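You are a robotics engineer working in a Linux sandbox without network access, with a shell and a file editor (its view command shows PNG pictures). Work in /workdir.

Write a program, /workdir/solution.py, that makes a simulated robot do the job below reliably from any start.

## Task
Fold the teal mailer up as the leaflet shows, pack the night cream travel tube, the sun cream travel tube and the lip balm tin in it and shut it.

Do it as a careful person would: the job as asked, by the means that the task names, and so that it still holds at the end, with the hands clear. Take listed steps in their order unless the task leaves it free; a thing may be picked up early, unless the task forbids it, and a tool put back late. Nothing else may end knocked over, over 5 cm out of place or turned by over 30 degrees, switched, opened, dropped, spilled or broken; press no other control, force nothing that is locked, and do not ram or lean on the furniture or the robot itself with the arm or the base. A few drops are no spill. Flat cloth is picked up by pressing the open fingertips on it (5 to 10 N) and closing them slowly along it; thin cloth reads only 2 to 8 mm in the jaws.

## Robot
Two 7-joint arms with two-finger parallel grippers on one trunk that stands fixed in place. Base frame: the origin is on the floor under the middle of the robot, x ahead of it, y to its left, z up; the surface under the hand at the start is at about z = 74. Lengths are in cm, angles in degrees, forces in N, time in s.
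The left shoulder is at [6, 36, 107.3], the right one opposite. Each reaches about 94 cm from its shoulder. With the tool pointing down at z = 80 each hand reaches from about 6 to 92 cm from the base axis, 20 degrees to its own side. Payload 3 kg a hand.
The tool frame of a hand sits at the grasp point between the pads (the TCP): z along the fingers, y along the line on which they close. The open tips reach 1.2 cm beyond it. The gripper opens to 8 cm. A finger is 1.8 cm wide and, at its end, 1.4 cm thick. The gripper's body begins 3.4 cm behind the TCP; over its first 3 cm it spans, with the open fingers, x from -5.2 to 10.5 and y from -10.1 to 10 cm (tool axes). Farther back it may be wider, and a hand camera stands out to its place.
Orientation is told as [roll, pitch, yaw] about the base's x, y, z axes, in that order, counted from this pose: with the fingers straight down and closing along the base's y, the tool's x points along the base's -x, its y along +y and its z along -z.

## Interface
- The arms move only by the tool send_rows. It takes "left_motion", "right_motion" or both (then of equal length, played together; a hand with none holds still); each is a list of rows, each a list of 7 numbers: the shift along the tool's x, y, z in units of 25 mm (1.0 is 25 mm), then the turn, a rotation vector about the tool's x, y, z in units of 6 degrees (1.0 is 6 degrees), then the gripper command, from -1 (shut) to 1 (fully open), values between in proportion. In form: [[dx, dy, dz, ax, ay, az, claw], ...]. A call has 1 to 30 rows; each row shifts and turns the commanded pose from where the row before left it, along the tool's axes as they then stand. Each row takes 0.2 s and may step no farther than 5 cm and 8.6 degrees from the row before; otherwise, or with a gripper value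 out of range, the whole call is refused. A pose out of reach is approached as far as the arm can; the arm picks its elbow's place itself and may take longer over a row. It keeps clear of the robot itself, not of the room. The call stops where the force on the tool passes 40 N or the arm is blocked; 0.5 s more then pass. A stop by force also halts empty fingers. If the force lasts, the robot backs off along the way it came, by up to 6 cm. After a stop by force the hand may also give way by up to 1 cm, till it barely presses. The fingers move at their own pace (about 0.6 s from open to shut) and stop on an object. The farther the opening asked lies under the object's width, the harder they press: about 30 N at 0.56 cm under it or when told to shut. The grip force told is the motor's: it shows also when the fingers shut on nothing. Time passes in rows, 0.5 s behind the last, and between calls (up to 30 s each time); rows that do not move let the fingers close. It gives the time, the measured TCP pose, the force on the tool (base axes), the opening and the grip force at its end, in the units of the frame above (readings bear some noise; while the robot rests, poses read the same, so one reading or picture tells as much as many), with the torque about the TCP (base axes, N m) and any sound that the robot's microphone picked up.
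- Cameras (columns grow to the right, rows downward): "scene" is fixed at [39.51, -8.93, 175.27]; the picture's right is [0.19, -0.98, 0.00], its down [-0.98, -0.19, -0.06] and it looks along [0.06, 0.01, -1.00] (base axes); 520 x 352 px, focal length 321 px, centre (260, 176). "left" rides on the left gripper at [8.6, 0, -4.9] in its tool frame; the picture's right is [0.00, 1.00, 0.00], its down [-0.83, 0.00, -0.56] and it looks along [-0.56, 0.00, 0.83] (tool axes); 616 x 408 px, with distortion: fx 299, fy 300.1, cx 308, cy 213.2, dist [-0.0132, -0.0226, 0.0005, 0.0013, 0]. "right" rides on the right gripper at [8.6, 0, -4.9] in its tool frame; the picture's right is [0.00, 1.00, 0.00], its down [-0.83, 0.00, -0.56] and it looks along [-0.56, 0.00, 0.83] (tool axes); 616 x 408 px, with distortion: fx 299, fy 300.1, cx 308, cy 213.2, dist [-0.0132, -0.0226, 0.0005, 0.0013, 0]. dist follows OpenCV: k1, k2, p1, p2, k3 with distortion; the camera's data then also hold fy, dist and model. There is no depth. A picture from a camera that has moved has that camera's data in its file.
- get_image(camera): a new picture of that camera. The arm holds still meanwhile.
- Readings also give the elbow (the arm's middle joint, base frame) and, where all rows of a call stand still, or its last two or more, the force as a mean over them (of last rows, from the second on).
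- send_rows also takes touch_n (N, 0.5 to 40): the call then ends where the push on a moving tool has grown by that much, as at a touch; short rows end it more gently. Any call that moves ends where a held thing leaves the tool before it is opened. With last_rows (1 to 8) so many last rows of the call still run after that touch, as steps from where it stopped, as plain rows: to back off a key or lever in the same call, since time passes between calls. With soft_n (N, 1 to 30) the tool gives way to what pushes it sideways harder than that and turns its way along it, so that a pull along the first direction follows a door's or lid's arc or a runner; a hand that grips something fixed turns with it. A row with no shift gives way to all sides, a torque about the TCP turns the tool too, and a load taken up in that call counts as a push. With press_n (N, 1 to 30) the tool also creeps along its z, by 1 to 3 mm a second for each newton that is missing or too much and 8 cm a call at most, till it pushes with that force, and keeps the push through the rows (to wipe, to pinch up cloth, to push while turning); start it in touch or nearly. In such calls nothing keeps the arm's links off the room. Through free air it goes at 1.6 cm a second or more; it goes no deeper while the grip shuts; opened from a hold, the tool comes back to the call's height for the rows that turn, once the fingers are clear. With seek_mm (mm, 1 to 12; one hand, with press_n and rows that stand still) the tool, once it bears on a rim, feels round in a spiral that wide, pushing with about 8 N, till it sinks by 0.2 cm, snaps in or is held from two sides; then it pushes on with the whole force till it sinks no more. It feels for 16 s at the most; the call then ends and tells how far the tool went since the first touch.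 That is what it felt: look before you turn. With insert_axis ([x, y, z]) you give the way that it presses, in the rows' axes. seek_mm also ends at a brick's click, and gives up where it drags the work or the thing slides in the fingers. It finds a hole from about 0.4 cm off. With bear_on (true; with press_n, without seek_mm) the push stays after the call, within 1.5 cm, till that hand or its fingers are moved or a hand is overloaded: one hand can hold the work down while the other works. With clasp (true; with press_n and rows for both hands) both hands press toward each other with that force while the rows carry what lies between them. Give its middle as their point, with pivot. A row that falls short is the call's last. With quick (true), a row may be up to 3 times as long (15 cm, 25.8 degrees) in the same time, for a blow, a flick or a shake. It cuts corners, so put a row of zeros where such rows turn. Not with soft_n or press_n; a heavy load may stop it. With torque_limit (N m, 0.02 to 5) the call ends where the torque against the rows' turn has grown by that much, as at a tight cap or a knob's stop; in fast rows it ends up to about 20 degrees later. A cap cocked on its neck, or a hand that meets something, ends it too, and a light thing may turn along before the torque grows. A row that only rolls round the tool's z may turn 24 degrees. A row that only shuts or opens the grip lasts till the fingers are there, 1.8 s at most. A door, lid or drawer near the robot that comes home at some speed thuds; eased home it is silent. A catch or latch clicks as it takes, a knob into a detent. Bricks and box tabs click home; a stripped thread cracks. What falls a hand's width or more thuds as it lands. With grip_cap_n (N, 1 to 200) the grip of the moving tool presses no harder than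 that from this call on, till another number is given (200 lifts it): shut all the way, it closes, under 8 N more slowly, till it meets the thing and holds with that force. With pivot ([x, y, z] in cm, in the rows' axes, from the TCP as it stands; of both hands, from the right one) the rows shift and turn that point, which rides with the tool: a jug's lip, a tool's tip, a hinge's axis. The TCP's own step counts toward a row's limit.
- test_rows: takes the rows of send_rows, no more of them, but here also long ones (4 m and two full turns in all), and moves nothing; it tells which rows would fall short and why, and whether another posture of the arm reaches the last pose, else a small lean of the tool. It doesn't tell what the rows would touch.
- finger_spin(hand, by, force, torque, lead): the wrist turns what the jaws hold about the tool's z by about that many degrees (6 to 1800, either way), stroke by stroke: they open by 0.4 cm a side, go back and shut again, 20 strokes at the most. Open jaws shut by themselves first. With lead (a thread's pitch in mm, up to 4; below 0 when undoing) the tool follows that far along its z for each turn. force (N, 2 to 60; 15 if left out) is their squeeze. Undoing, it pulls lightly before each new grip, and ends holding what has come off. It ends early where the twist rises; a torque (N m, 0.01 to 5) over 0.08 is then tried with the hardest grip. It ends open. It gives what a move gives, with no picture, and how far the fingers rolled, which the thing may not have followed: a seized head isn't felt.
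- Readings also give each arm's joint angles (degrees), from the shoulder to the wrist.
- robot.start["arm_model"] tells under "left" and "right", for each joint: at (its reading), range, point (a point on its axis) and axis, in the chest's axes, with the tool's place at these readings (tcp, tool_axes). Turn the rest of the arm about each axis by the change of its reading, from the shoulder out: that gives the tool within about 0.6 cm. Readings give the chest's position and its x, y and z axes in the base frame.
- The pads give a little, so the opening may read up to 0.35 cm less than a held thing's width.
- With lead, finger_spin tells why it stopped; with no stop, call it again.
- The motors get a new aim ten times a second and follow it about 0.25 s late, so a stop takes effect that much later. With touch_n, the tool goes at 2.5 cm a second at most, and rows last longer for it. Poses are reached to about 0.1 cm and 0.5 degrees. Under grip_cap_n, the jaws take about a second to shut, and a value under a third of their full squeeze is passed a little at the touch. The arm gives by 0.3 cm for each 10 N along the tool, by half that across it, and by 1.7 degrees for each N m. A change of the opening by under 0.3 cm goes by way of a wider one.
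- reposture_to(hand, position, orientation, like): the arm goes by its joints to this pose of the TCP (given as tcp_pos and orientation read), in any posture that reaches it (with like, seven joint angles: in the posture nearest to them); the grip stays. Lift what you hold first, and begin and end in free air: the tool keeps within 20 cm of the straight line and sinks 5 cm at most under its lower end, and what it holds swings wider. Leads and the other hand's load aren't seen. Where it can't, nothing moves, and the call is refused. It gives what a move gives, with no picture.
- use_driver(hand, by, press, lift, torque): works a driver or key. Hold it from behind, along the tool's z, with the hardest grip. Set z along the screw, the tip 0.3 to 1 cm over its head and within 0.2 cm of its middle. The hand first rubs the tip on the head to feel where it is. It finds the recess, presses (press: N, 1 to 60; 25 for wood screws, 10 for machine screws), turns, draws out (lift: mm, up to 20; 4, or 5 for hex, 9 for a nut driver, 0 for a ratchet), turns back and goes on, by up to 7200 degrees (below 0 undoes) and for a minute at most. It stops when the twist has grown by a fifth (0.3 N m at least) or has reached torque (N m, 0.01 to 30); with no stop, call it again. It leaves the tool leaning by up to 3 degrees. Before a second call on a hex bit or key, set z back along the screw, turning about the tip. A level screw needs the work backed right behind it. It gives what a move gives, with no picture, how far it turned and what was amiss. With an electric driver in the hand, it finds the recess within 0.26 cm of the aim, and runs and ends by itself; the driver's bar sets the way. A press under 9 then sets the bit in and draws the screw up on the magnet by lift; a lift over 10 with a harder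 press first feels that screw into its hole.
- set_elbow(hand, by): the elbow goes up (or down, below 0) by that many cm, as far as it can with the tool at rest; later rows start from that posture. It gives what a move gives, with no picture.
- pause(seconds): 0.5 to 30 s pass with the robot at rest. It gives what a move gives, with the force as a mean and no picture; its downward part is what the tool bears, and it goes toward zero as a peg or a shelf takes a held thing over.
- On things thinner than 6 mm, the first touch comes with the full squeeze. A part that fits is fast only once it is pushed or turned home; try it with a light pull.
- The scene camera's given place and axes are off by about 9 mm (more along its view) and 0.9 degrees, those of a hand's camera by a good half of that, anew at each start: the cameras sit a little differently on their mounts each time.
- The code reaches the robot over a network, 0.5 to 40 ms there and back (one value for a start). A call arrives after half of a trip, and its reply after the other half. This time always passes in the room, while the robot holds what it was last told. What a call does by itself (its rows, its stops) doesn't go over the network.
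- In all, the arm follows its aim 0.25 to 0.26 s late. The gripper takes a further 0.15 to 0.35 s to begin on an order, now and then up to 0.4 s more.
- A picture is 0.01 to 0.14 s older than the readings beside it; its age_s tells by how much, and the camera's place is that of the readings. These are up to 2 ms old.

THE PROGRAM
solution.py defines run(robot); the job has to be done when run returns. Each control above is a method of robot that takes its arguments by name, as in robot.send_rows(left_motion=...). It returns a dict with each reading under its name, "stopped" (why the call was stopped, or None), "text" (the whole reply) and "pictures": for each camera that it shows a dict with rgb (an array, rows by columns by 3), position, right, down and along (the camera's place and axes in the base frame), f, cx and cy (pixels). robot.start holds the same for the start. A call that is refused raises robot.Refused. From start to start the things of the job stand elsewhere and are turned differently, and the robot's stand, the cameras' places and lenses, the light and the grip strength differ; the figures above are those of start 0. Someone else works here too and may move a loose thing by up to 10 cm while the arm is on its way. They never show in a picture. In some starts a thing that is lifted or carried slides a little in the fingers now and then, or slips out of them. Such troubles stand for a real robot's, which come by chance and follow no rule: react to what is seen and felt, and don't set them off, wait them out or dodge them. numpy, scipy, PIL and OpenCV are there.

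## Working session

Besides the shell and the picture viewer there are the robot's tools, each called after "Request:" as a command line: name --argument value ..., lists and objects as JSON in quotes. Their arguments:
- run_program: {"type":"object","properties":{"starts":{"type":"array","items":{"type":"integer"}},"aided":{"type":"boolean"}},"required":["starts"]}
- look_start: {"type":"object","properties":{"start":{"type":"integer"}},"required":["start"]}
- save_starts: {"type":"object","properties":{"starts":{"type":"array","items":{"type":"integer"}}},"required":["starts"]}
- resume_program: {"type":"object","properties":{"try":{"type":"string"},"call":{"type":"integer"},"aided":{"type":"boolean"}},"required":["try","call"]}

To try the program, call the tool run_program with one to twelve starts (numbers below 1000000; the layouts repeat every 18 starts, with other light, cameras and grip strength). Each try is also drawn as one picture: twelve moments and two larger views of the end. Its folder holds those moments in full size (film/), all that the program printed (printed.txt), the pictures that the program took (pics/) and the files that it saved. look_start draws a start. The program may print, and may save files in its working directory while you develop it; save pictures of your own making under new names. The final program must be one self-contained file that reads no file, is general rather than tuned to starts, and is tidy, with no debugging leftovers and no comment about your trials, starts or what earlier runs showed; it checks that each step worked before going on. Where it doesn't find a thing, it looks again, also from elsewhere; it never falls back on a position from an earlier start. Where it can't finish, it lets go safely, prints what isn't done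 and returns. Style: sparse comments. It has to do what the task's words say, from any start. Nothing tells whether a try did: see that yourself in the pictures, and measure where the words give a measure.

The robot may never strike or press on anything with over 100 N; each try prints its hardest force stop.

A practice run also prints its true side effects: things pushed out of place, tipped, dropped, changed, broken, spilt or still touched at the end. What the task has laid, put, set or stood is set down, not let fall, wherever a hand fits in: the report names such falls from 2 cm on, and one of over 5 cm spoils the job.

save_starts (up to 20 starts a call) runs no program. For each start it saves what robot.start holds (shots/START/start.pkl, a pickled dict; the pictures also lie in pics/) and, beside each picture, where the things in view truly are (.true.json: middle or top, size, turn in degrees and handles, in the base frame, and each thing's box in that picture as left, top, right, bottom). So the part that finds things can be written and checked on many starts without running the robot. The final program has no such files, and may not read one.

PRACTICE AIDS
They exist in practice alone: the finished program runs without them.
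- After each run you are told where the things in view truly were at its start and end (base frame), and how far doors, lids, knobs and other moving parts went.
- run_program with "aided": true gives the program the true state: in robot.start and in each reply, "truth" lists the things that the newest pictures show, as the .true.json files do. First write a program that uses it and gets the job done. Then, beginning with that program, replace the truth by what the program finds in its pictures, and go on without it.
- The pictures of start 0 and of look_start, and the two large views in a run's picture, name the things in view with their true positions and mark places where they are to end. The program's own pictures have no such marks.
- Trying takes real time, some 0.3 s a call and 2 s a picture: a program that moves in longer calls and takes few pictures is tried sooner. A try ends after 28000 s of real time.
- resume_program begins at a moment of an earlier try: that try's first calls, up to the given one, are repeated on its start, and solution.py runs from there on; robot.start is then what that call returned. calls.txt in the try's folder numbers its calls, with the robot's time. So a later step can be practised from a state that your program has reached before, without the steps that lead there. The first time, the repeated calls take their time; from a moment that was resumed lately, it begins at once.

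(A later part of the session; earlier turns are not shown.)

```bash
cd /workdir && cat src/30_vision.py src/35_things.py src/40_slide.py
```

```text
class View:
    """A hand camera's picture; fix is the error of that camera's mount (turn, shift, focal scale)."""

    def __init__(self, hand, picture, width, fix):
        self.hand, self.fix, self.data = hand, fix, picture
        self.rgb = cv2.GaussianBlur(np.asarray(picture['rgb'], np.float32), (0, 0), .7)
        self.size = self.rgb.shape[1::-1]
        self.axes = np.column_stack([picture[k] for k in ('right', 'down', 'along')])
        self.free = np.zeros(self.rgb.shape[:2], np.uint8)
        self.free[4:-4, 4:-4] = 1
        for s in (1, -1):
            finger = [(x, s * (width / 2 + y), z) for x in (-1.5, 1.5) for y, z in ((-.5, 1.7), (2, 1.7), (3.4, -1.5), (3.4, -3), (-.5, -3))]
            self.paint(self.free, cv2.convexHull(np.float32(self.lens((np.array(finger) - CAMERA_AT) @ CAMERA_AXES))), 0)
        r, g, b = self.rgb.transpose(2, 0, 1)
        self.teal = ((g - r > .1 * (g + r) + 2) & (b - r > .04 * (b + r))).astype(np.uint8)
        self.solid = filled(self.teal)
        self.gap = distance(1 - self.solid) - distance(self.solid) + self.solid - .5

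    @staticmethod
    def paint(image, outline, value):
        cv2.fillPoly(image, [np.int32(np.clip(outline, -2000, 2000).reshape(-1, 2) * 16)], value, shift=4)

    def pose(self):
        return self.data['position'] + self.axes @ self.fix[3:6], self.axes @ from_rotvec(self.fix[:3])

    def lens(self, q):
        d = self.data
        x, y = (np.clip(q[..., i] / np.maximum(q[..., 2], 1e-3), -1.4, 1.4) for i in (0, 1))
        k1, k2, p1, p2, k3 = d.get('dist', np.zeros(5))
        rr = np.minimum(x * x + y * y, 2)
        k = (1 + rr * (k1 + rr * (k2 + rr * k3))) * (1 + self.fix[6] / 100)
        return np.stack([d['cx'] + d['f'] * (x * k + 2 * p1 * x * y + p2 * (rr + 2 * x * x)),
                         d['cy'] + d.get('fy', d['f']) * (y * k + 2 * p2 * x * y + p1 * (rr + 2 * y * y))], -1) - .5

    def project(self, points):
        at, axes = self.pose()
        return self.lens((points - at) @ axes)

    @staticmethod
    def sample(image, pixels):
        return map_coordinates(image, [pixels[..., 1], pixels[..., 0]], np.float32, order=1)

    def cast(self, pixels, z):
        """Where the rays through these pixels meet the height z."""
        d, (at, axes), k = self.data, self.pose(), 1 + self.fix[6] / 100
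        K = np.array([[d['f'] * k, 0, d['cx']], [0, d.get('fy', d['f']) * k, d['cy']], [0, 0, 1]])
        flat = cv2.undistortPoints(np.float64(pixels).reshape(-1, 1, 2) + .5, K, np.float64(d.get('dist', np.zeros(5))))[:, 0]
        rays = np.column_stack([flat, np.ones(len(flat))]) @ axes.T
        return at + rays * ((z - at[2]) / np.minimum(rays[:, 2], -.05))[:, None]


def distance(mask):
    return cv2.distanceTransform(np.uint8(mask), cv2.DIST_L2, cv2.DIST_MASK_PRECISE)


def disc(size):
    return cv2.getStructuringElement(cv2.MORPH_ELLIPSE, (size, size))


def filled(mask):
    mask = cv2.morphologyEx(mask, cv2.MORPH_CLOSE, disc(5))
    return cv2.drawContours(mask, cv2.findContours(mask, cv2.RETR_EXTERNAL, cv2.CHAIN_APPROX_SIMPLE)[0], -1, 1, -1)


def along_outline(outline, step=.6):
    corners = np.array(outline + outline[:1], float)
    return np.vstack([a + (b - a) * (np.arange(n)[:, None] + .5) / n
                      for a, b in zip(corners, corners[1:]) for n in [int(norm(b - a) / step) + 1]])


def inside_outline(outline, step=2.2):
    corners = np.float32(outline)
    spans = [np.arange(a + ((b - a) % step) / 2, b, step) for a, b in zip(corners.min(0), corners.max(0))]
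    return np.array([(x, y) for x in spans[0] for y in spans[1] if cv2.pointPolygonTest(corners, (float(x), float(y)), False) >= 0]).reshape(-1, 2)


CORNERS = {name: np.array(panel[3], float) for name, panel in PANELS.items()}
BORDERS = {name: along_outline(panel[3]) for name, panel in PANELS.items()}
FACES = {name: inside_outline(panel[3]) for name, panel in PANELS.items()}
CONTENTS = np.array(list(product((-7.5, 7.5), (-5.5, 5.5), (.3, 2.5))))


def spots(box, which, eye=None):
    """Points of the panels in the base frame; with eye, on the faces that are turned to it."""
    out = []
    for name, (R, t) in folded(box.angles).items():
        R, t = box.R @ R, box.world(t)
        z = .15 if eye is None else .3 * (R[:, 2] @ (eye - t) > 0)
        out.append(which[name] @ R[:, :2].T + z * R[:, 2] + t)
    return out


def drawn(view, box):
    panels = spots(box, CORNERS, view.pose()[0])
    pixels, image = view.project(np.vstack(panels)), np.zeros_like(view.free)
    for outline in np.split(pixels, np.cumsum([len(p) for p in panels])[:-1]):
        view.paint(image, outline, 1)
    return filled(image)


def mismatch(views, box, scale=None):
    """The share of the mailer's outline area on which pictures and model disagree; what lies in it may have any colour."""
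    wrong = area = 0
    for view in views:
        model = drawn(view, box)
        near = cv2.dilate(model, np.ones((61, 61))) if scale is None else np.ones_like(model)
        if box.angle(('top', -1)) > 60:
            view.paint(near, cv2.convexHull(np.float32(view.project(box.world(CONTENTS)))), 0)
        wrong += np.minimum(abs(view.gap[((model ^ view.solid) & view.free & near) > 0]) / 3, 1).sum()
        area += (model & view.free).sum()
    return wrong / (scale or max(area, 1))


def search(views, box, reach, turns, step):
    """The place within reach where most of the model falls on teal."""
    grid = np.arange(-reach, reach + .01, step)
    shifts = np.array([(x, y, 0) for x in grid for y in grid])
    best = (-np.inf, box)
    for turn in turns:
        turned = box.turned(box.origin, turn)
        points, score = np.vstack(spots(turned, FACES))[None] + shifts[:, None], 0
        for view in views:
            pixels = np.clip(view.project(points), 0, np.subtract(view.size, 1)).astype(int)
            score = score + np.where(view.free, view.solid, .6)[pixels[..., 1], pixels[..., 0]].mean(1)
        score = score - 2e-4 * np.linalg.norm(shifts, axis=1) - 2e-5 * abs(turn)
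        best = max(best, (score.max(), turned.moved(shifts[score.argmax()])), key=lambda b: b[0])
    return best[1]


def scan(views, box, names):
    """Tries each crease through its whole range."""
    for name in names:
        now = box.angles.get(name, 0)
        tries = [box.bent({name: a}) for a in [now, *range(-15, 125, 15)]]
        box = min(tries, key=lambda b: mismatch(views, b, 1) + .6 * abs(b.angles[name] - now))
    return box


def refine(views, box, names=(), fixes=(), widths=(8, 5, 3, 2, 1.2, .8, .8, .8), height=0):
    """Lays the model's outline on the pictures'; fixes are camera errors to be found along with it."""
    start = np.r_[box.origin, box.yaw, [box.angles.get(n, 0) for n in names], np.ravel(fixes)]
    prior = np.r_[start[:4 + len(names)], np.zeros(7 * len(fixes))]
    spread = np.r_[20, 20, max(height, 1e-3), 30, [8] * len(names), [.6, .6, .6, .6, .6, .6, .3] * len(fixes)]

    def made(p):
        for fix, new in zip(fixes, p[4 + len(names):].reshape(-1, 7)):
            fix[:] = new
        return Frame(p[:3], p[3], {**box.angles, **dict(zip(names, p[4:]))})

    def pixels(b):
        return [v.project(np.vstack(spots(b, BORDERS, v.pose()[0]))) for v in views]

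    p = start
    for width in widths:
        b = made(p)
        used = [(v.sample(distance(drawn(v, b)), uv) < 1.7) & (v.sample(v.free, uv) > .99) for v, uv in zip(views, pixels(b))]

        def misses(q):
            return np.concatenate([v.sample(v.gap, uv[u]) for v, uv, u in zip(views, pixels(made(q)), used)])

        r = misses(p)
        steps = np.minimum(spread / 8, np.r_[.1, .1, .1, .3, np.ones(len(p) - 4)])
        J = np.column_stack([(misses(p + d) - r) / d.sum() for d in np.diag(steps)])
        w = .3 / (1 + (r / width) ** 2) ** 2
        p = p - np.linalg.solve(J.T @ (w[:, None] * J) + np.diag(spread ** -2.), J.T @ (w * r) + (p - prior) / spread ** 2)
    box = made(p)
    box.fit = float(np.mean(abs(r) < 1.5)) if len(r) > 40 else 0
    return box


def locate(views, box, names=()):
    """The mailer's place and the angles of the named creases, starting from where it is thought to be."""
    found = refine(views, box, names)
    if found.fit < .85 or mismatch(views, found) > .01:
        coarse = search(views, search(views, box, 13.5, range(-48, 49, 8), 1.5), 1.5, range(-6, 7, 3), .5)
        for start in (found, refine(views, coarse, widths=(5, 3, 2, 1.2))):
            other = refine(views, scan(views, start, names), names)
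            found = min(found, other, key=lambda b: mismatch(views, b, 1))
    found.misfit = mismatch(views, found)
    return found


def best_fit(views, guesses, names):
    """The best of the guesses once refined; where none fits well, the best of a wider search."""
    found = min((refine(views, guess, names) for guess in guesses), key=lambda box: mismatch(views, box, 1))
    if found.fit < .8 or mismatch(views, found) > .012:
        found = min(found, locate(views, found, names), key=lambda box: mismatch(views, box, 1))
    found.misfit = mismatch(views, found)
    return found


class Table:
    """The near edge of the table top and the room on it, told by the colour around the blank."""
    STEP, CORNER = .25, vec(15, -80)

    def __init__(self, views, box, items):
        self.z = box.origin[2]
        cells = np.stack(np.meshgrid(np.arange(380), np.arange(640), indexing='ij'), -1) * self.STEP + self.CORNER
        points, bare, seen = np.dstack([cells, np.full(cells.shape[:2], self.z)]), 0, 0
        for view in views:
            off = distance(1 - drawn(view, box))
            ring = (off > 8) & (off < 45) & (view.free > 0)
            if ring.sum() > 2000:
                tint = np.log(cv2.GaussianBlur(view.rgb, (0, 0), 1) + 8)
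                tint -= np.median(tint[ring], 0)
                alike = np.linalg.norm(tint - tint.mean(2, keepdims=True), axis=2) < .05
                pixels = view.project(points)
                shown = view.sample(view.free, pixels) > .5
                bare, seen = bare + shown * view.sample(np.uint8(alike), pixels), seen + shown
        parts = cv2.connectedComponentsWithStats(cv2.morphologyEx(np.uint8(bare > .45 * seen), cv2.MORPH_OPEN, disc(7)))
        top = np.isin(parts[1], 1 + np.flatnonzero(parts[2][1:, cv2.CC_STAT_AREA] * self.STEP ** 2 > 150))
        loose = np.zeros(top.shape, np.uint8)
        for outline in spots(box, CORNERS):
            View.paint(loose, self.cell(outline)[:, ::-1], 1)
        loose = cv2.dilate(loose, disc(7))
        for item in items:
            cv2.circle(loose, np.int32(self.cell(item.origin)[::-1]), int(8 / self.STEP), 1, -1)
        first = top.argmax(0)
        use = np.flatnonzero((first > 3) & (abs(cells[0, :, 1]) < 45))
        use = use[(loose[first[use] - 3, use] == 0) & (seen[first[use] - 3, use] > 0)]
        if len(use) < 60:
            raise Trouble('the table edge was not found')
        slope, x = siegelslopes(cells[first[use], use, 0] - self.STEP / 2, cells[0, use, 1])
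        self.edge = Frame((x, 0, self.z), -np.degrees(np.arctan(slope)))
        before = self.edge.local(points)[..., 0] < 1
        clear = cv2.morphologyEx(top | loose | before, cv2.MORPH_CLOSE, disc(15))
        self.clear, self.support = distance(clear) * self.STEP, distance(clear & ~before) * self.STEP

    def cell(self, p):
        return (np.asarray(p)[..., :2] - self.CORNER) / self.STEP

    def room(self, points, standing=False):
        """The distance to the nearest fixed thing or table end; with standing, also to the near edge."""
        cells = self.cell(points).reshape(-1, 2)
        return map_coordinates(self.support if standing else self.clear, cells.T, order=1)


def ring(radius, centre, u, v):
    return [centre + radius * (u * cos(a) + v * sin(a)) for a in range(0, 360, 20)]


def golden(r, g, b):
    return r - b > .27 * (r + b) + 3


def violet(r, g, b):
    return b - g > .1 * (b + g) + 3


# The coloured part of each item, lying with its cap towards x; the colour test; the width in the jaws.
TUBE = np.array(ring(1.25, vec(2.9, 0, 1.27), Y, Z)[:10] + [(-5, -1.9, .1), (-5, 1.9, .1)])
TIN = np.array(ring(2.2, .1 * Z, X, Y) + ring(2.2, 1.75 * Z, X, Y))
ITEMS = {'lip balm tin': (TIN, golden, 4.3), 'sun cream tube': (TUBE, golden, 2.9), 'night cream tube': (TUBE, violet, 2.9)}
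AREAS = {'lip balm tin': 15, 'sun cream tube': 22, 'night cream tube': 22}


def coloured(view, name):
    r, g, b = view.rgb.transpose(2, 0, 1)
    return filled(cv2.morphologyEx(np.uint8(ITEMS[name][1](r, g, b) & (r > g) & (view.free > 0)), cv2.MORPH_OPEN, disc(3)))


def shape(points):
    """The convex outline of points seen from above, its middle and the heading of its long axis."""
    outline = cv2.convexHull(np.float32(points[:, :2]))
    m = cv2.moments(outline)
    return outline, vec(m['m10'], m['m01'], 0) / max(m['m00'], 1e-6), heading((m['mu20'] - m['mu02'], 2 * m['mu11'])) / 2


def sightings(view, name, floor):
    """The places at which coloured patches could be this item, with their likeness."""
    model, eye, z = ITEMS[name][0], view.pose()[0], floor + 1
    inside = cv2.erode(view.free, disc(5))
    for contour in cv2.findContours(coloured(view, name), cv2.RETR_EXTERNAL, cv2.CHAIN_APPROX_NONE)[0]:
        pixels = contour[:, 0]
        if cv2.contourArea(contour) < 120 or not inside[pixels[:, 1], pixels[:, 0]].all():
            continue
        seen, middle, axis = shape(view.cast(pixels, z))
        options = []
        for yaw in (axis, axis + 180) if model is TUBE else (0,):
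            item = Frame(middle + floor * Z, yaw)
            for _ in range(4):
                rays = item.world(model) - eye
                outline, centre, long = shape(eye + rays * ((z - eye[2]) / rays[:, 2])[:, None])
                item = item.moved(middle - centre).turned(middle, wrap(2 * (axis - long)) / 2 if model is TUBE else 0)
            both = cv2.intersectConvexConvex(seen, outline)[0]
            item.likeness = both / (cv2.contourArea(seen) + cv2.contourArea(outline) - both)
            item.range = norm(item.origin - eye) ** 2 / (eye[2] - floor)
            options.append((view.sample(view.rgb[..., 2], view.project(item.world([(4.2, 0, 1.6), (4.6, 0, 1.6)]))).mean(), item))
        yield max(options, key=lambda option: option[0])[1]


def find_item(views, name, floor):
    found = [item for view in views for item in sightings(view, name, floor) if item.likeness > .7]
    return max(found, key=lambda item: item.likeness - item.range / 300, default=None)


# Places on the right half of the flat blank where a finger can push: x, y, outward heading.
RIM = [(7, -11.1, -90), (14.2, -8.4, 0), (18.3, -5.17, -87), (20.8, 0, 0), (18.3, 5.17, 87), (14.2, 8.4, 0),
       (12.75, 17.8, 0), (10.9, 20.5, 69), (7.7, 24.4, 0), (4.5, 27, 90)]
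RIM += [(-x, y, 180 - a) for x, y, a in RIM]
MIDDLE = vec(0, 5.5, 0)


def centred(middle, yaw):
    return Frame(middle - rot(Z, yaw) @ MIDDLE, yaw)


def between(a, b, t):
    return centred((1 - t) * a.world(MIDDLE) + t * b.world(MIDDLE), a.yaw + t * wrap(b.yaw - a.yaw))


def pusher(h, frames, place, table):
    """The heading of the camera for this hand at a rim place; None where it has no room or reach."""
    x, y, a = place
    tips = np.array([f.world(vec(x, y, 0) + 1.4 * level(a)) for f in frames])
    reach = np.linalg.norm(tips[:, :2] - (6, 36 * SIDE[h]), axis=1)
    if table.room(tips).min() < 1.8 or reach.min() < 28 or reach.max() > 78:
        return None
    camera = a if abs(wrap(frames[1].yaw + a - 90 * SIDE[h])) < 100 else a + 180
    corners = vec(x, y, 0) + 1.4 * level(a) + np.array([(10, 0, 0), (3, 10, 0), (3, -10, 0), (-3, 10, 0), (-3, -10, 0)]) @ rot(Z, camera).T
    return camera if min(table.room(f.world(corners)).min() for f in frames) > .3 else None


def push_places(box, goal, table):
    """The two rim places from which the blank is best pushed to goal, with their cost."""
    frames = [between(box, goal, t) for t in (0, .5, 1)]
    rooms = [table.room(np.vstack(spots(between(box, goal, t), CORNERS))).min() for t in np.linspace(0, 1, 7)]
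    best = (np.inf, None)
    if min(rooms) < min(rooms[0] - .1, 2):
        return best
    shift, spin, radius = goal.world(MIDDLE) - box.world(MIDDLE), np.radians(wrap(goal.yaw - box.yaw)), 13.5
    loads = [unit(np.r_[(shift @ f.R)[:2], radius * spin]) for f in frames]
    usable = [[(*place, camera) for place in RIM if (camera := pusher(h, frames, place, table)) is not None] for h in SIDE]
    for left, right in product(*usable):
        ends = np.array([f.world([[*left[:2], 0], [*right[:2], 0]]) for f in frames])
        span = norm(ends[0, 0] - ends[0, 1])
        slant = max(abs(wrap(heading(a - b) - 90)) for a, b in ends)
        if span < 22 or slant > 75:
            continue
        for cone in (3, 10, 17, 24, 31):
            pushes = [(vec(x, y, 0) - MIDDLE, -level(a + c)) for x, y, a, _ in (left, right) for c in (-cone, cone)]
            A = np.array([[f[0], f[1], np.cross(p, f)[2] / radius] for p, f in pushes]).T
            fits = [nnls(A, w) for w in loads]
            if max(r for _, r in fits) < .02:
                cost = cone + max(slant - 50, 0) + 8 * max(x.sum() for x, _ in fits) + 30 * (span < 26)
                best = min(best, (cost, {'left': left, 'right': right}), key=lambda b: b[0])
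                break
    return best


def plan_push(box, goal, table):
    """The next stroke: the blank is turned where there is most room, then brought to goal."""
    turn, now, end = wrap(goal.yaw - box.yaw), box.world(MIDDLE), goal.world(MIDDLE)
    aside = end + max(49 - end[0], 0) * X
    plans = []
    for most in (60, 45, 30, 15, 0):
        part = np.clip(turn, -most, most)
        for to in (end if abs(turn - part) < 4 else aside, vec(aside[0], *now[1:]), now):
            if abs(part) > 3 or norm(to - now) > (3 if to is not end else .2):
                cost, places = push_places(box, centred(to, box.yaw + part), table)
                plans.append((cost + .6 * abs(turn - part) + 15 * (to is not end) + norm(to - end), centred(to, box.yaw + part), places))
    cost, to, places = min(plans, key=lambda plan: plan[0], default=(0, None, None))
    if places is None:
        raise Trouble('there is no room to push the blank')
    return to, places


def push_blank(H, box, goal, places):
    """Two fingertips, just clear of the table, push the flat blank by its rim."""
    def poses(t, off, z):
        f = between(box, goal, t)
        return {h: f.put(vec(x, y, z[h]) + (off + .88) * level(a), lean(level(camera)), 0) for h, (x, y, a, camera) in places.items()}

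    hover = {h: .4 for h in SIDE}
    high, low = poses(0, 1, {h: 9 for h in SIDE}), poses(0, 1, hover)
    H.move({h: [high[h], *eased(*low[h])] for h in SIDE})
    n = int(np.ceil(max(norm(poses(1, 0, hover)[h][0] - poses(0, 0, hover)[h][0]) for h in SIDE) / 3))
    for i, (t, off) in enumerate([(0, 1), (0, 1), (0, 0)] + [(i / n, 0) for i in range(1, n + 1)]):
        heights = {h: box.local(H.point(h))[2] for h in SIDE}
        if any(heights[h] > .22 and H.force(h)[2] > 2.5 for h in SIDE):
            log('   riding at', t, heights)  #DBG
            break
        for h in SIDE:
            hover[h] -= (.9 if i == 0 else .4) * (heights[h] - .115 - .02 * max(H.force(h)[2] - 1, 0))
        if not H.move({h: [p] for h, p in poses(t, off, hover).items()}, step=.55 if off == 0 else .08, may_stop=True):
            break
    H.away({h: 9 * Z for h in SIDE})
```

```bash
cd /workdir && cat src/50_walls.py src/60_ears.py src/70_sides.py src/75_pack.py src/80_lid.py
```

```text
def hold(H, h, box, p, R, width, force, up=10):
    """Presses the card to the table."""
    p = vec(*p)
    H.go(h, box.put(p + up * Z, R, width, TRAIL), *eased(*box.put(p + .35 * Z, R, width, TRAIL)))
    H.press(h, force)


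def arc(out, a, r, x=0):
    """The place on the outside of the front or back wall, raised by a, at r from its crease."""
    return out * (5.65 + r * cos(a) + .15 * sin(a)) + x * X + Z * (.15 + r * sin(a) - .15 * cos(a))


def fold_front(H, box):
    """The wall juts out over the table edge; a finger gets under it and folds it well past upright."""
    near = np.interp(box.origin[0], [39.3, 43.7], [1, 0])
    tilt, radius, depth = 33 - 18 * near, 4.6 + .25 * near, 1.9 + 1.3 * near
    H.go('right', *[box.put((0, -5.65 - r, z), lean(-Y, t), 4, LEAD)
                    for r, z, t in ((7.3, 8, .7 * tilt), (7.3, -depth, .75 * tilt), (radius, -depth, tilt))])
    hold(H, 'left', box, (0, 1.3, .3), lean(Y, 33), 8, 16)
    st(H, 'under', box)  #DBG
    way = [box.put(arc(-Y, a, np.interp(a, [0, 40, 140], [radius, 4.55, 4.4])),
                   lean(-Y, np.interp(a, [0, 30, 70, 140], [tilt + 2, 42 - 22 * near, 43, 42])), 4, LEAD) for a in range(0, 144, 6)]
    H.go('right', box.put((0, -5.65 - radius, -1), lean(-Y, tilt), 4, LEAD), *way, step=1)
    st(H, 'front over', box)  #DBG
    H.go('right', *way[:11:-2], box.put((0, -10, 9), lean(-Y, 25), 4, LEAD))
    H.away({'left': 12 * Z})
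    H.away({'left': box.R @ vec(-20, 0, 8)})


def pinch_front(H, h, box, x, tilt=0, depth=2.6):
    R, y = lean(-SIDE[h] * X, tilt), -5.65 - max(1.05, 3 * cos(box.angle('front')))
    H.go(h, box.put((x - 4 * SIDE[h], y - 1, 17), R, 5), box.put((x, y, 10), R, 5), box.put((x, y, 5.6 - depth), R, 5))
    H.go(h, box.put((x, -5.65, 5.6 - depth), R, 3), step=.5)
    H.stay(h, 4, 0)
    if not .08 < H.width(h) < .9:
        raise Trouble('the front wall is not alone between the fingers')


def hold_front(H, h, box, x, tilt=25, depth=2.6):
    pinch_front(H, h, box, x, tilt, depth)
    H.press(h, 10, 6)
    st(H, 'hold', box, [h])  #DBG


def tipped(box, pose, point, axis, deg):
    """A pose turned about a line of the mailer's frame."""
    c, R = box.world(point), rot(box.R @ axis, deg)
    return c + R @ (pose[0] - c), R @ pose[1], None


def swung(box, pose, crease, deg):
    return tipped(box, pose, (0, crease, .15), X, deg)


def release_front(H, h, box, loose, lift=.5):
    """A loose wall is led back before the fingers open, so that it does not shove the blank."""
    back = 16 * loose
    H.go(h, swung(box, (H.aim[h][0] + lift * Z, H.aim[h][1]), -5.65, back), turn=4)
    st(H, 'led', box, [h])  #DBG
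    H.stay(h, 3, 4)
    st(H, 'let go', box, [h])  #DBG
    H.away({h: rot(box.R @ X, back) @ Z * 10})


def drag(H, box, goal, loose):
    """Slides the mailer to goal by its front wall."""
    pinch_front(H, 'left', box, 0, depth=3 if loose else 2.5)
    grip = box.local(H.aim['left'][0]), box.R.T @ H.aim['left'][1]
    turn, n = wrap(goal.yaw - box.yaw), 2 + int(abs(wrap(goal.yaw - box.yaw)) / 4.5 + norm(goal.origin - box.origin) / 4)
    frames = [Frame(box.origin + (goal.origin - box.origin) * t, box.yaw + turn * t) for t in np.linspace(0, 1, n)]
    H.go('left', *[f.put(grip[0] + .25 * Z, grip[1], 0, 0 * Z) for f in frames], goal.put(*grip, 0, 0 * Z))
    st(H, 'dragged', goal, ['left'])  #DBG
    release_front(H, 'left', goal, loose, 0)


def fold_back(H, box):
    """The left hand tips the blank on its side so that a right finger gets under the tuck, which levers the back wall over."""
    angles = np.arange(max(box.angle('back') - 14, 5.3), 140, 4.)
    way = [box.put(arc(Y, a, np.interp(a, [6, 25, 85, 125], [19.4, 19.8, 19.5, 17]), np.interp(a, [45, 115], [-3.5, 4])),
                   lean(-Y, -np.interp(a, [6, 45, 85, 136], [50, 40, 32, 22])), 0, TRAIL) for a in angles]
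    p, R, _ = way[0]
    p = p + box.R @ Y * 3.6
    H.go('right', (p + 12 * Z, R, 0), (p, R, 0))
    if box.angle('back') < 15:
        pinch_front(H, 'left', box, -5, 30, 2.6)
        low = swung(box, H.aim['left'], -5.65, 92 - box.angle('front'))
        H.go('left', low, *[tipped(box, low, (14.5, 0, 0), Y, a) for a in (7, 15)], turn=4)
        st(H, 'tipped', box)  #DBG
        log('   torque', vec(*H.read['left_ft_torque']) @ box.R, [(k[12:], v['centre']) for k, v in things(H).items() if 'tuck' in k or 'wing' in k])  #DBG
        H.go('right', way[0], step=1)
        H.go('left', tipped(box, low, (14.5, 0, 0), Y, 7), (low[0] + .2 * Z, *low[1:]), turn=4)
        st(H, 'lowered', box)  #DBG
        H.stay('left', 3, 4)
        st(H, 'opened', box)  #DBG
        H.away({'left': box.R @ vec(-2, -3, 10)})
        st(H, 'away', box)  #DBG
    hold(H, 'left', box, (-15, -1.5, .3), lean(-X, 33), 4.5, 14, up=14)
    st(H, 'under', box)  #DBG
    H.go('right', *way, miss=12)
    H.stay('right', 14)
    st(H, 'back over', box)  #DBG
    reached = np.argmin([norm(p - H.aim['right'][0]) for p, _, _ in way])
    H.go('right', *[pose for pose, a in zip(way, angles[:reached]) if a > 58][::-2], box.put((-2, 21, 19), lean(-Y, -25), 0, TRAIL))
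    H.away({'left': box.R @ vec(-4, 0, 12)})


def back_ear_way(box, s):
    """The outer finger of the open hand sweeps the ear round while the hand swings clear of the lid."""
    way, wall = [], box.angle('back')
    flat = (5.3, min(4.77 + (3.05 * cos(wall) - 1.15) / sin(wall), 1.3 + 9 * cos(wall) / sin(wall)), 3.2, 90, 8, 18, 2.6)
    for x, y, z, swing, tilt, roll, width in (
            (14.2, 9.6, 9, 0, 30, 6, 4), (13.3, 9.3, 2.3, 0, 30, 6, 4), (13.2, 5.6, 2.3, 5, 28, 8, 4), (12.6, 4.1, 2.4, 25, 24, 10, 4),
            (11.5, 3.1, 2.5, 50, 14, 10, 4), (9.9, 2.8, 2.6, 75, 6, 10, 2.6), (8.2, 3.0, 2.7, 90, 5, 13, 2.6), (6.1, 3.8, 2.8, 90, 6, 18, 2.6),
            *[flat] * 12, (6.3, 3.6, 3, 90, 6, 18, 2.6), (9.5, 3, 3, 90, 5, 10, 2.6), (10, 2.5, 9, 90, 4, 5, 2.6)):
        R = lean(vec(s * cos(swing), -sin(swing), 0), tilt, -s * roll)
        way.append(box.put((s * x, y, z), R, width, vec(0, -s * width / 2, 1.23)))
    return way


def front_ear_way(box, s):
    R, way = lean(s * X), []
    for e in range(0, 151, 15):
        push = vec(-s * sin(e), cos(e), 0)
        way.append(vec(9 * s, -5.65, 2.9) + 3.4 * vec(s * cos(e), sin(e), 0) - push * (.15 + .9 * abs(sin(e)) + 1.5 * abs(cos(e))))
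    start, end = way[0] - 1.8 * Y, vec(11.8 * s, -2.4, 2.9)
    return [box.put(p, R, 0) for p in [start + 7 * Z, start, *way, way[7], end, end + 7 * Z]]


def across(box, s, x, y, z, tilt, width, edge):
    """Fingers closing across a side wall; the point is edge inwards of the middle between their tips."""
    return box.put((s * x, y, z), lean(-Y, 0, -s * tilt), width, vec(0, s * edge, 1.23))


def raise_way(box, s, angles):
    return [across(box, s, 9.33 + 10.8 * cos(a) + .15 * sin(a), np.interp(a, [20, 70], [-3.1, -1.5]),
                   .15 + 10.8 * sin(a) - .15 * cos(a), np.interp(a, [8, 30], [25, 35]), 0, 1.4) for a in angles]


def lift_side(H, h, box):
    """The holder tips the box back so that a finger gets under the flat side, which is then raised."""
    s, holder = -SIDE[h], OTHER[h]
    H.away({holder: .35 * Z})
    flat = H.aim[holder]
    H.go(holder, *[swung(box, flat, 5.65, -a) for a in (7, 14, 20, 26)])
    st(H, 'tipped', box)  #DBG
    H.go(h, *[across(box, s, x, -3.1, z, tilt, 0, 1.4) for x, z, tilt in ((23, 9, 25), (23, 1.6, 25), (20.4, 1.6, 25), (19.9, 2, 28))])
    H.go(holder, *[swung(box, flat, 5.65, -a) for a in (20, 14, 7, 0)])
    H.press(holder, 10, 5)
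    st(H, 'caught', box)  #DBG
    H.go(h, *raise_way(box, s, (16, 24, 32, 45, 60, 75, 90, 100)), step=1.5)
    st(H, 'lifted', box)  #DBG


def raise_side(H, h, box):
    """Raises a side that already stands ajar."""
    s = -SIDE[h]
    H.go(h, across(box, s, 22, -2.5, 15, 20, 0, 1.4), *eased(*across(box, s, 22.8, -3.1, 2.8, 30, 0, 1.4)))
    H.go(h, *raise_way(box, s, (16, 24, 35, 45, 60, 75, 90)), step=1.5)
    st(H, 'raised', box)  #DBG


def seat_side(H, h, box):
    """The fingers hold the inner wall over its slots, barely squeezing, and the palm presses the tabs home."""
    s, clicks = -SIDE[h], H.clicks + 2
    H.go(h, *[across(box, s, 9.85, -1.5, 1.8, 0, width, -width / 2) for width in (3.2, 2.4)], step=.2)
    for widths, squeeze in (((0,), 2.5), ((1.7, .9), 200), ((1.7, 1), 200), ((0,), 1.5), ((1.7, .85), 200)):
        H.go(h, across(box, s, 9.05, -1.5, 1.75, 0, 1.6, 0), step=.25, may_stop=True)
        H.stay(h, 3, 0, grip_cap_n=7.5, may_stop=True)
        sw(H, 'closed', box, h)  #DBG
        H.stay(h, 3, 0, grip_cap_n=200, may_stop=True)
        sw(H, 'pinched', box, h)  #DBG
        H.go(h, *[(*H.aim[h], width) for width in widths for _ in range(2)], grip_cap_n=squeeze, may_stop=True)
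        sw(H, 'held', box, h)  #DBG
        H.press(h, 14, may_stop=True)
        sw(H, 'pressed', box, h)  #DBG
        H.stay(h, 2, 1.35, grip_cap_n=200, may_stop=True)
        H.press(h, 18, 5, may_stop=True)
        sw(H, 'seated', box, h)  #DBG
        if H.clicks >= clicks:
            return
        H.away({h: Z})


def roll_side(H, h, box):
    """Raises a side and rolls its inner wall over the ears."""
    s, wall = -SIDE[h], box.angle(('outer', -SIDE[h]))
    if box.angle(('top', s)) + box.angle(('inner', s)) > 60:
        wall = min(wall, 62) - 6
        over = [across(box, s, 9.33 + r * cos(a) + .2 * sin(a), -1.5, .15 + r * sin(a) - .2 * cos(a), np.interp(a, [45, 88], [42, 17]), 4, -2)
                for a, r in ((wall + 15, 18), (wall, 9), (wall, 4.9), (60, 4.9), (75, 4.8), (88, 4.7))]
        H.go(h, *over[:2])
        over = over[2:]
    else:
        (raise_side if wall > 24 else lift_side)(H, h, box)
        over = [across(box, s, 9.2 + r * cos(a) + .2 * sin(a), -1.5, 5.95 + r * sin(a) - .2 * cos(a), tilt, w, w / 2 + 1.4)
                for a, r, tilt, w in ((105, 4.7, 35, 0), (120, 4.6, 32, 2), (135, 4.6, 28, 4), (150, 4.6, 22, 4))]
        over.append(across(box, s, 10, -1.5, 5.6, 17, 4, -2))
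    H.go(h, *over, *[across(box, s, x, -1.5, z, tilt, 4, -2) for x, z, tilt in ((9.7, 4.6, 12), (9.6, 3.6, 6), (9.8, 1.8, 0))], step=1)
    st(H, 'rolled', box)  #DBG
    try:
        seat_side(H, h, box)
    finally:
        H.stay(h, 2, 4, grip_cap_n=200, may_stop=True)
    H.away({h: 9 * Z})


def brace(H, box):
    """The level left hand draws the left back ear forward, which sets the back wall upright, and bears on both left ears."""
    corner, wall = vec(-.9, -3.4, 1.23), box.angle('back')
    first = 5.65 + 5.25 * cos(wall) - 2.2 * sin(wall)

    def pose(x, y, z):
        return box.put((-x, y, z), lean(X, -82) @ rot(Z, -np.interp(y, [3.4, 5], [0, 4])), 6.8, corner)

    H.go('left', box.put((-30, -6, 23), lean(-Y), 6.8), pose(17, first, 12), pose(14, first, 6.5), pose(8.1, first, 6.5))
    H.press('left', 6, 9)
    st(H, 'touch', box, ['left'], corner)  #DBG
    for y in np.linspace(first, 3.3, 2 + int(abs(first - 3.3)))[1:]:
        z = box.local(H.point('left', corner))[2]
        H.go('left', pose(8.1, y, z), step=.15, press_n=6, insert_axis=(-H.aim['left'][1][2]).tolist())
    H.press('left', 16, 8)
    st(H, 'braced', box, ['left'], corner)  #DBG


# Where each item is to lie in the box, in the order of packing.
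SLOTS = {'lip balm tin': (0, -2.9), 'sun cream tube': (3.95, .2), 'night cream tube': (-3.95, .2)}


def spine(name, item):
    return item.world(np.outer(np.linspace(-4, 4, 5) * (ITEMS[name][0] is TUBE), X))


def apart(a, b):
    return float(np.linalg.norm(np.atleast_2d(a)[:, None, :2] - np.atleast_2d(b)[:, :2], axis=2).min())


def grip_pose(h, name, item, others):
    """A tube is gripped across its middle, the tin so that the fingers have most room."""
    if ITEMS[name][0] is TUBE:
        middle = 180 - 76 * SIDE[h]
        return item.world((.3, 0, 1.85)), lean(level(middle + np.clip(wrap(item.yaw - middle), -155, 155)))

    def room(a):
        return min(apart([item.origin + s * 4.2 * level(a + 90) for s in (1, -1)], others), 5) - abs(a - 180) / 200

    return item.world((0, 0, 1.85)), lean(level(max((180, 140, 220, 100, 260), key=room)))


def parking_place(name, item, others, sweep, table):
    """The nearest place on the item's side where it is out of the way."""
    side, first = np.sign(item.origin[1]), max(table.edge.origin[0] + 8, 46)
    places = np.array([(x, side * y, table.z) for x in np.arange(first, 70) for y in np.arange(37, 54)])
    costs = [norm(p - item.origin) + 9 * max(7 - room, 0) + 9 * max(33 - apart(p, sweep), 0)
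             + 9 * max(9 - apart(spine(name, Frame(p, 180)), others), 0) + .5 * abs(p[0] - 56)
             for p, room in zip(places, table.room(places, standing=True))]
    return Frame(places[np.argmin(costs)], 180)


def seat(view, name):
    """The picture row at which the coloured part of the held item begins."""
    u, v = int(view.data['cx']), int(view.data['cy'])
    rows = ITEMS[name][1](*view.rgb[v:, u - 12:u + 12].transpose(2, 0, 1)).mean(1) > .5
    return int(np.argmax(np.convolve(rows, np.ones(12), 'valid')))


def covered(view, box, name):
    """The places in the box, a ninth of a square centimetre each, that show the colour of this item."""
    places = np.array([(x / 3, y / 3, 1.4) for x in range(-25, 26) for y in range(-15, 17)])
    return places[view.sample(coloured(view, name), view.project(box.world(places))) > .5]


def free_slot(name, taken):
    x, y = SLOTS[name]
    return min((x, -x, 0), key=lambda x: max((abs(taken[:, 0] - x) < 1.2).sum(), 25)), y


def lid_point(along, deep, angle):
    """A place on the lid, seen from the side; angle counts from upright."""
    return vec(0, 5.65, 5.65) + along * vec(0, -sin(angle), cos(angle)) - deep * vec(0, cos(angle), sin(angle))


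def fold_wing(H, h, box):
    """The hand reaches in from the side, sweeps the wing round and pinches it flat against the lid."""
    s = -SIDE[h]

    def pose(x, y, width=3.4, z=12.4):
        return box.put((s * x, y, z), lean(s * X, 72), width, LEAD + vec(0, width / 2 * s, 0))

    sweep = [(8.2 + 3.6 * cos(w) + .15 * sin(w), 6.9 - 3.6 * sin(w) + .15 * cos(w)) for w in (0, 20, 40, 60, 80)]
    H.go(h, pose(18, 10, z=18), pose(15, 10), pose(11.8, 10))
    H.go(h, *[pose(x, y) for x, y in [*sweep, (8.3, 2.8), (7.4, 2.5), (5.4, 2.5)]], step=1.2)
    H.go(h, pose(5.4, 3.9, 2.2), step=.4)
    H.go(h, pose(5.4, 5.65, 0), step=.4)
    H.stay(h, 5)
    st(H, 'wing pinched', box)  #DBG
    H.go(h, pose(5.4, 3.2), step=.4)
    H.go(h, pose(6, 2.8), pose(13, 2.8), pose(18, 2.8, z=18), step=1.5)


def fold_tuck(H, box):
    """The right hand grips the tuck by its corner, creases it and brings the lid halfway down."""
    def pose(lid, fold, width=0, back=0):
        turn, R = rot(X, lid + fold), lean(X, 68)
        return box.put(lid_point(10.95, 0, lid) + turn @ (vec(5.6, 0, 2.1) - back * R[:, 2]), turn @ R, width)

    lid, fold = (box.angle(name) * (box.angle(name) > 8) for name in ('lid', 'tuck'))
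    H.go('right', pose(lid, fold, 5, 9), pose(lid, fold, 5))
    H.stay('right', 4, 0)
    H.press('right', 5, 5)
    st(H, 'tuck held', box, ['right'])  #DBG
    way = ((0, 26), (0, 52), (2, 76), (10, 55), (20, 42), (30, 36), (40, 32), (48, 28))
    H.go('right', *[pose(a, b) for a, b in way if a > lid or fold == 0], step=1, turn=5)
    st(H, 'tuck carried', box, ['right'])  #DBG


def shut_lid(H, box, held):
    """The left hand backs the box and presses the lid, while a right finger steers the tuck in behind the front wall."""
    def press(angle, back=0):
        slope = 90 - angle + np.degrees(np.arcsin((.15 - .2 * cos(angle) + 1.3 * sin(angle)) / 8))
        return box.put(vec(-.7, 5.7, 4.35) + back * vec(0, .65, .76), rot(X, -slope) @ lean(-X, 12), 8, TIP + 4 * Y)

    def push(angle, fold, radius, off=0):
        p = lid_point(10.95 + radius * cos(fold) + (.15 + off) * sin(fold), radius * sin(fold) - (.15 + off) * cos(fold), angle)
        return box.put(p + vec(-1.3, np.interp(angle, [58, 68], [.3, 0]), 0), lean(-Y, np.interp(angle + fold, [110, 170], [10, 35])), 0, LEAD)

    H.go('left', press(50, 8), press(50, 2))
    H.go('left', press(52), step=1)
    st(H, 'lid met', box)  #DBG
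    if held:
        H.stay('right', 3, 4)
        H.away({'right': Z - 9 * H.aim['right'][1][:, 2]})
    H.go('left', press(55), step=1)
    aside = box.origin + vec(-6, -26, 30), lean(-Y)
    H.go('right', (*aside, 0), miss=np.inf)
    H.straighten('right', *aside)
    H.go('right', box.put((12, -14, 21), lean(-Y, 10), 0), box.put((-1, -12, 18), lean(-Y, 10), 0), push(55, 35, 3.9, 2))
    st(H, 'at tuck', box)  #DBG
    H.go('right', *[push(55, fold, r) for fold, r in ((50, 3.8), (65, 3.65), (80, 3.5), (95, 3.35), (116, 3.2))], step=1)
    st(H, 'tuck pushed', box)  #DBG
    for angle, fold, r in ((59, 116, 3.1), (63, 115, 3), (68, 111, 2.6), (73, 107, 2.2)):
        H.move({'right': [push(angle, fold, r)], 'left': [press(angle)]}, step=1)
        st(H, 'down', box)  #DBG
    H.away({'right': box.R @ vec(0, -5, 3)})
    H.go('left', press(80), press(86), press(91), step=.5, turn=3)
    st(H, 'shut', box)  #DBG
    H.go('left', press(91, 6))
```

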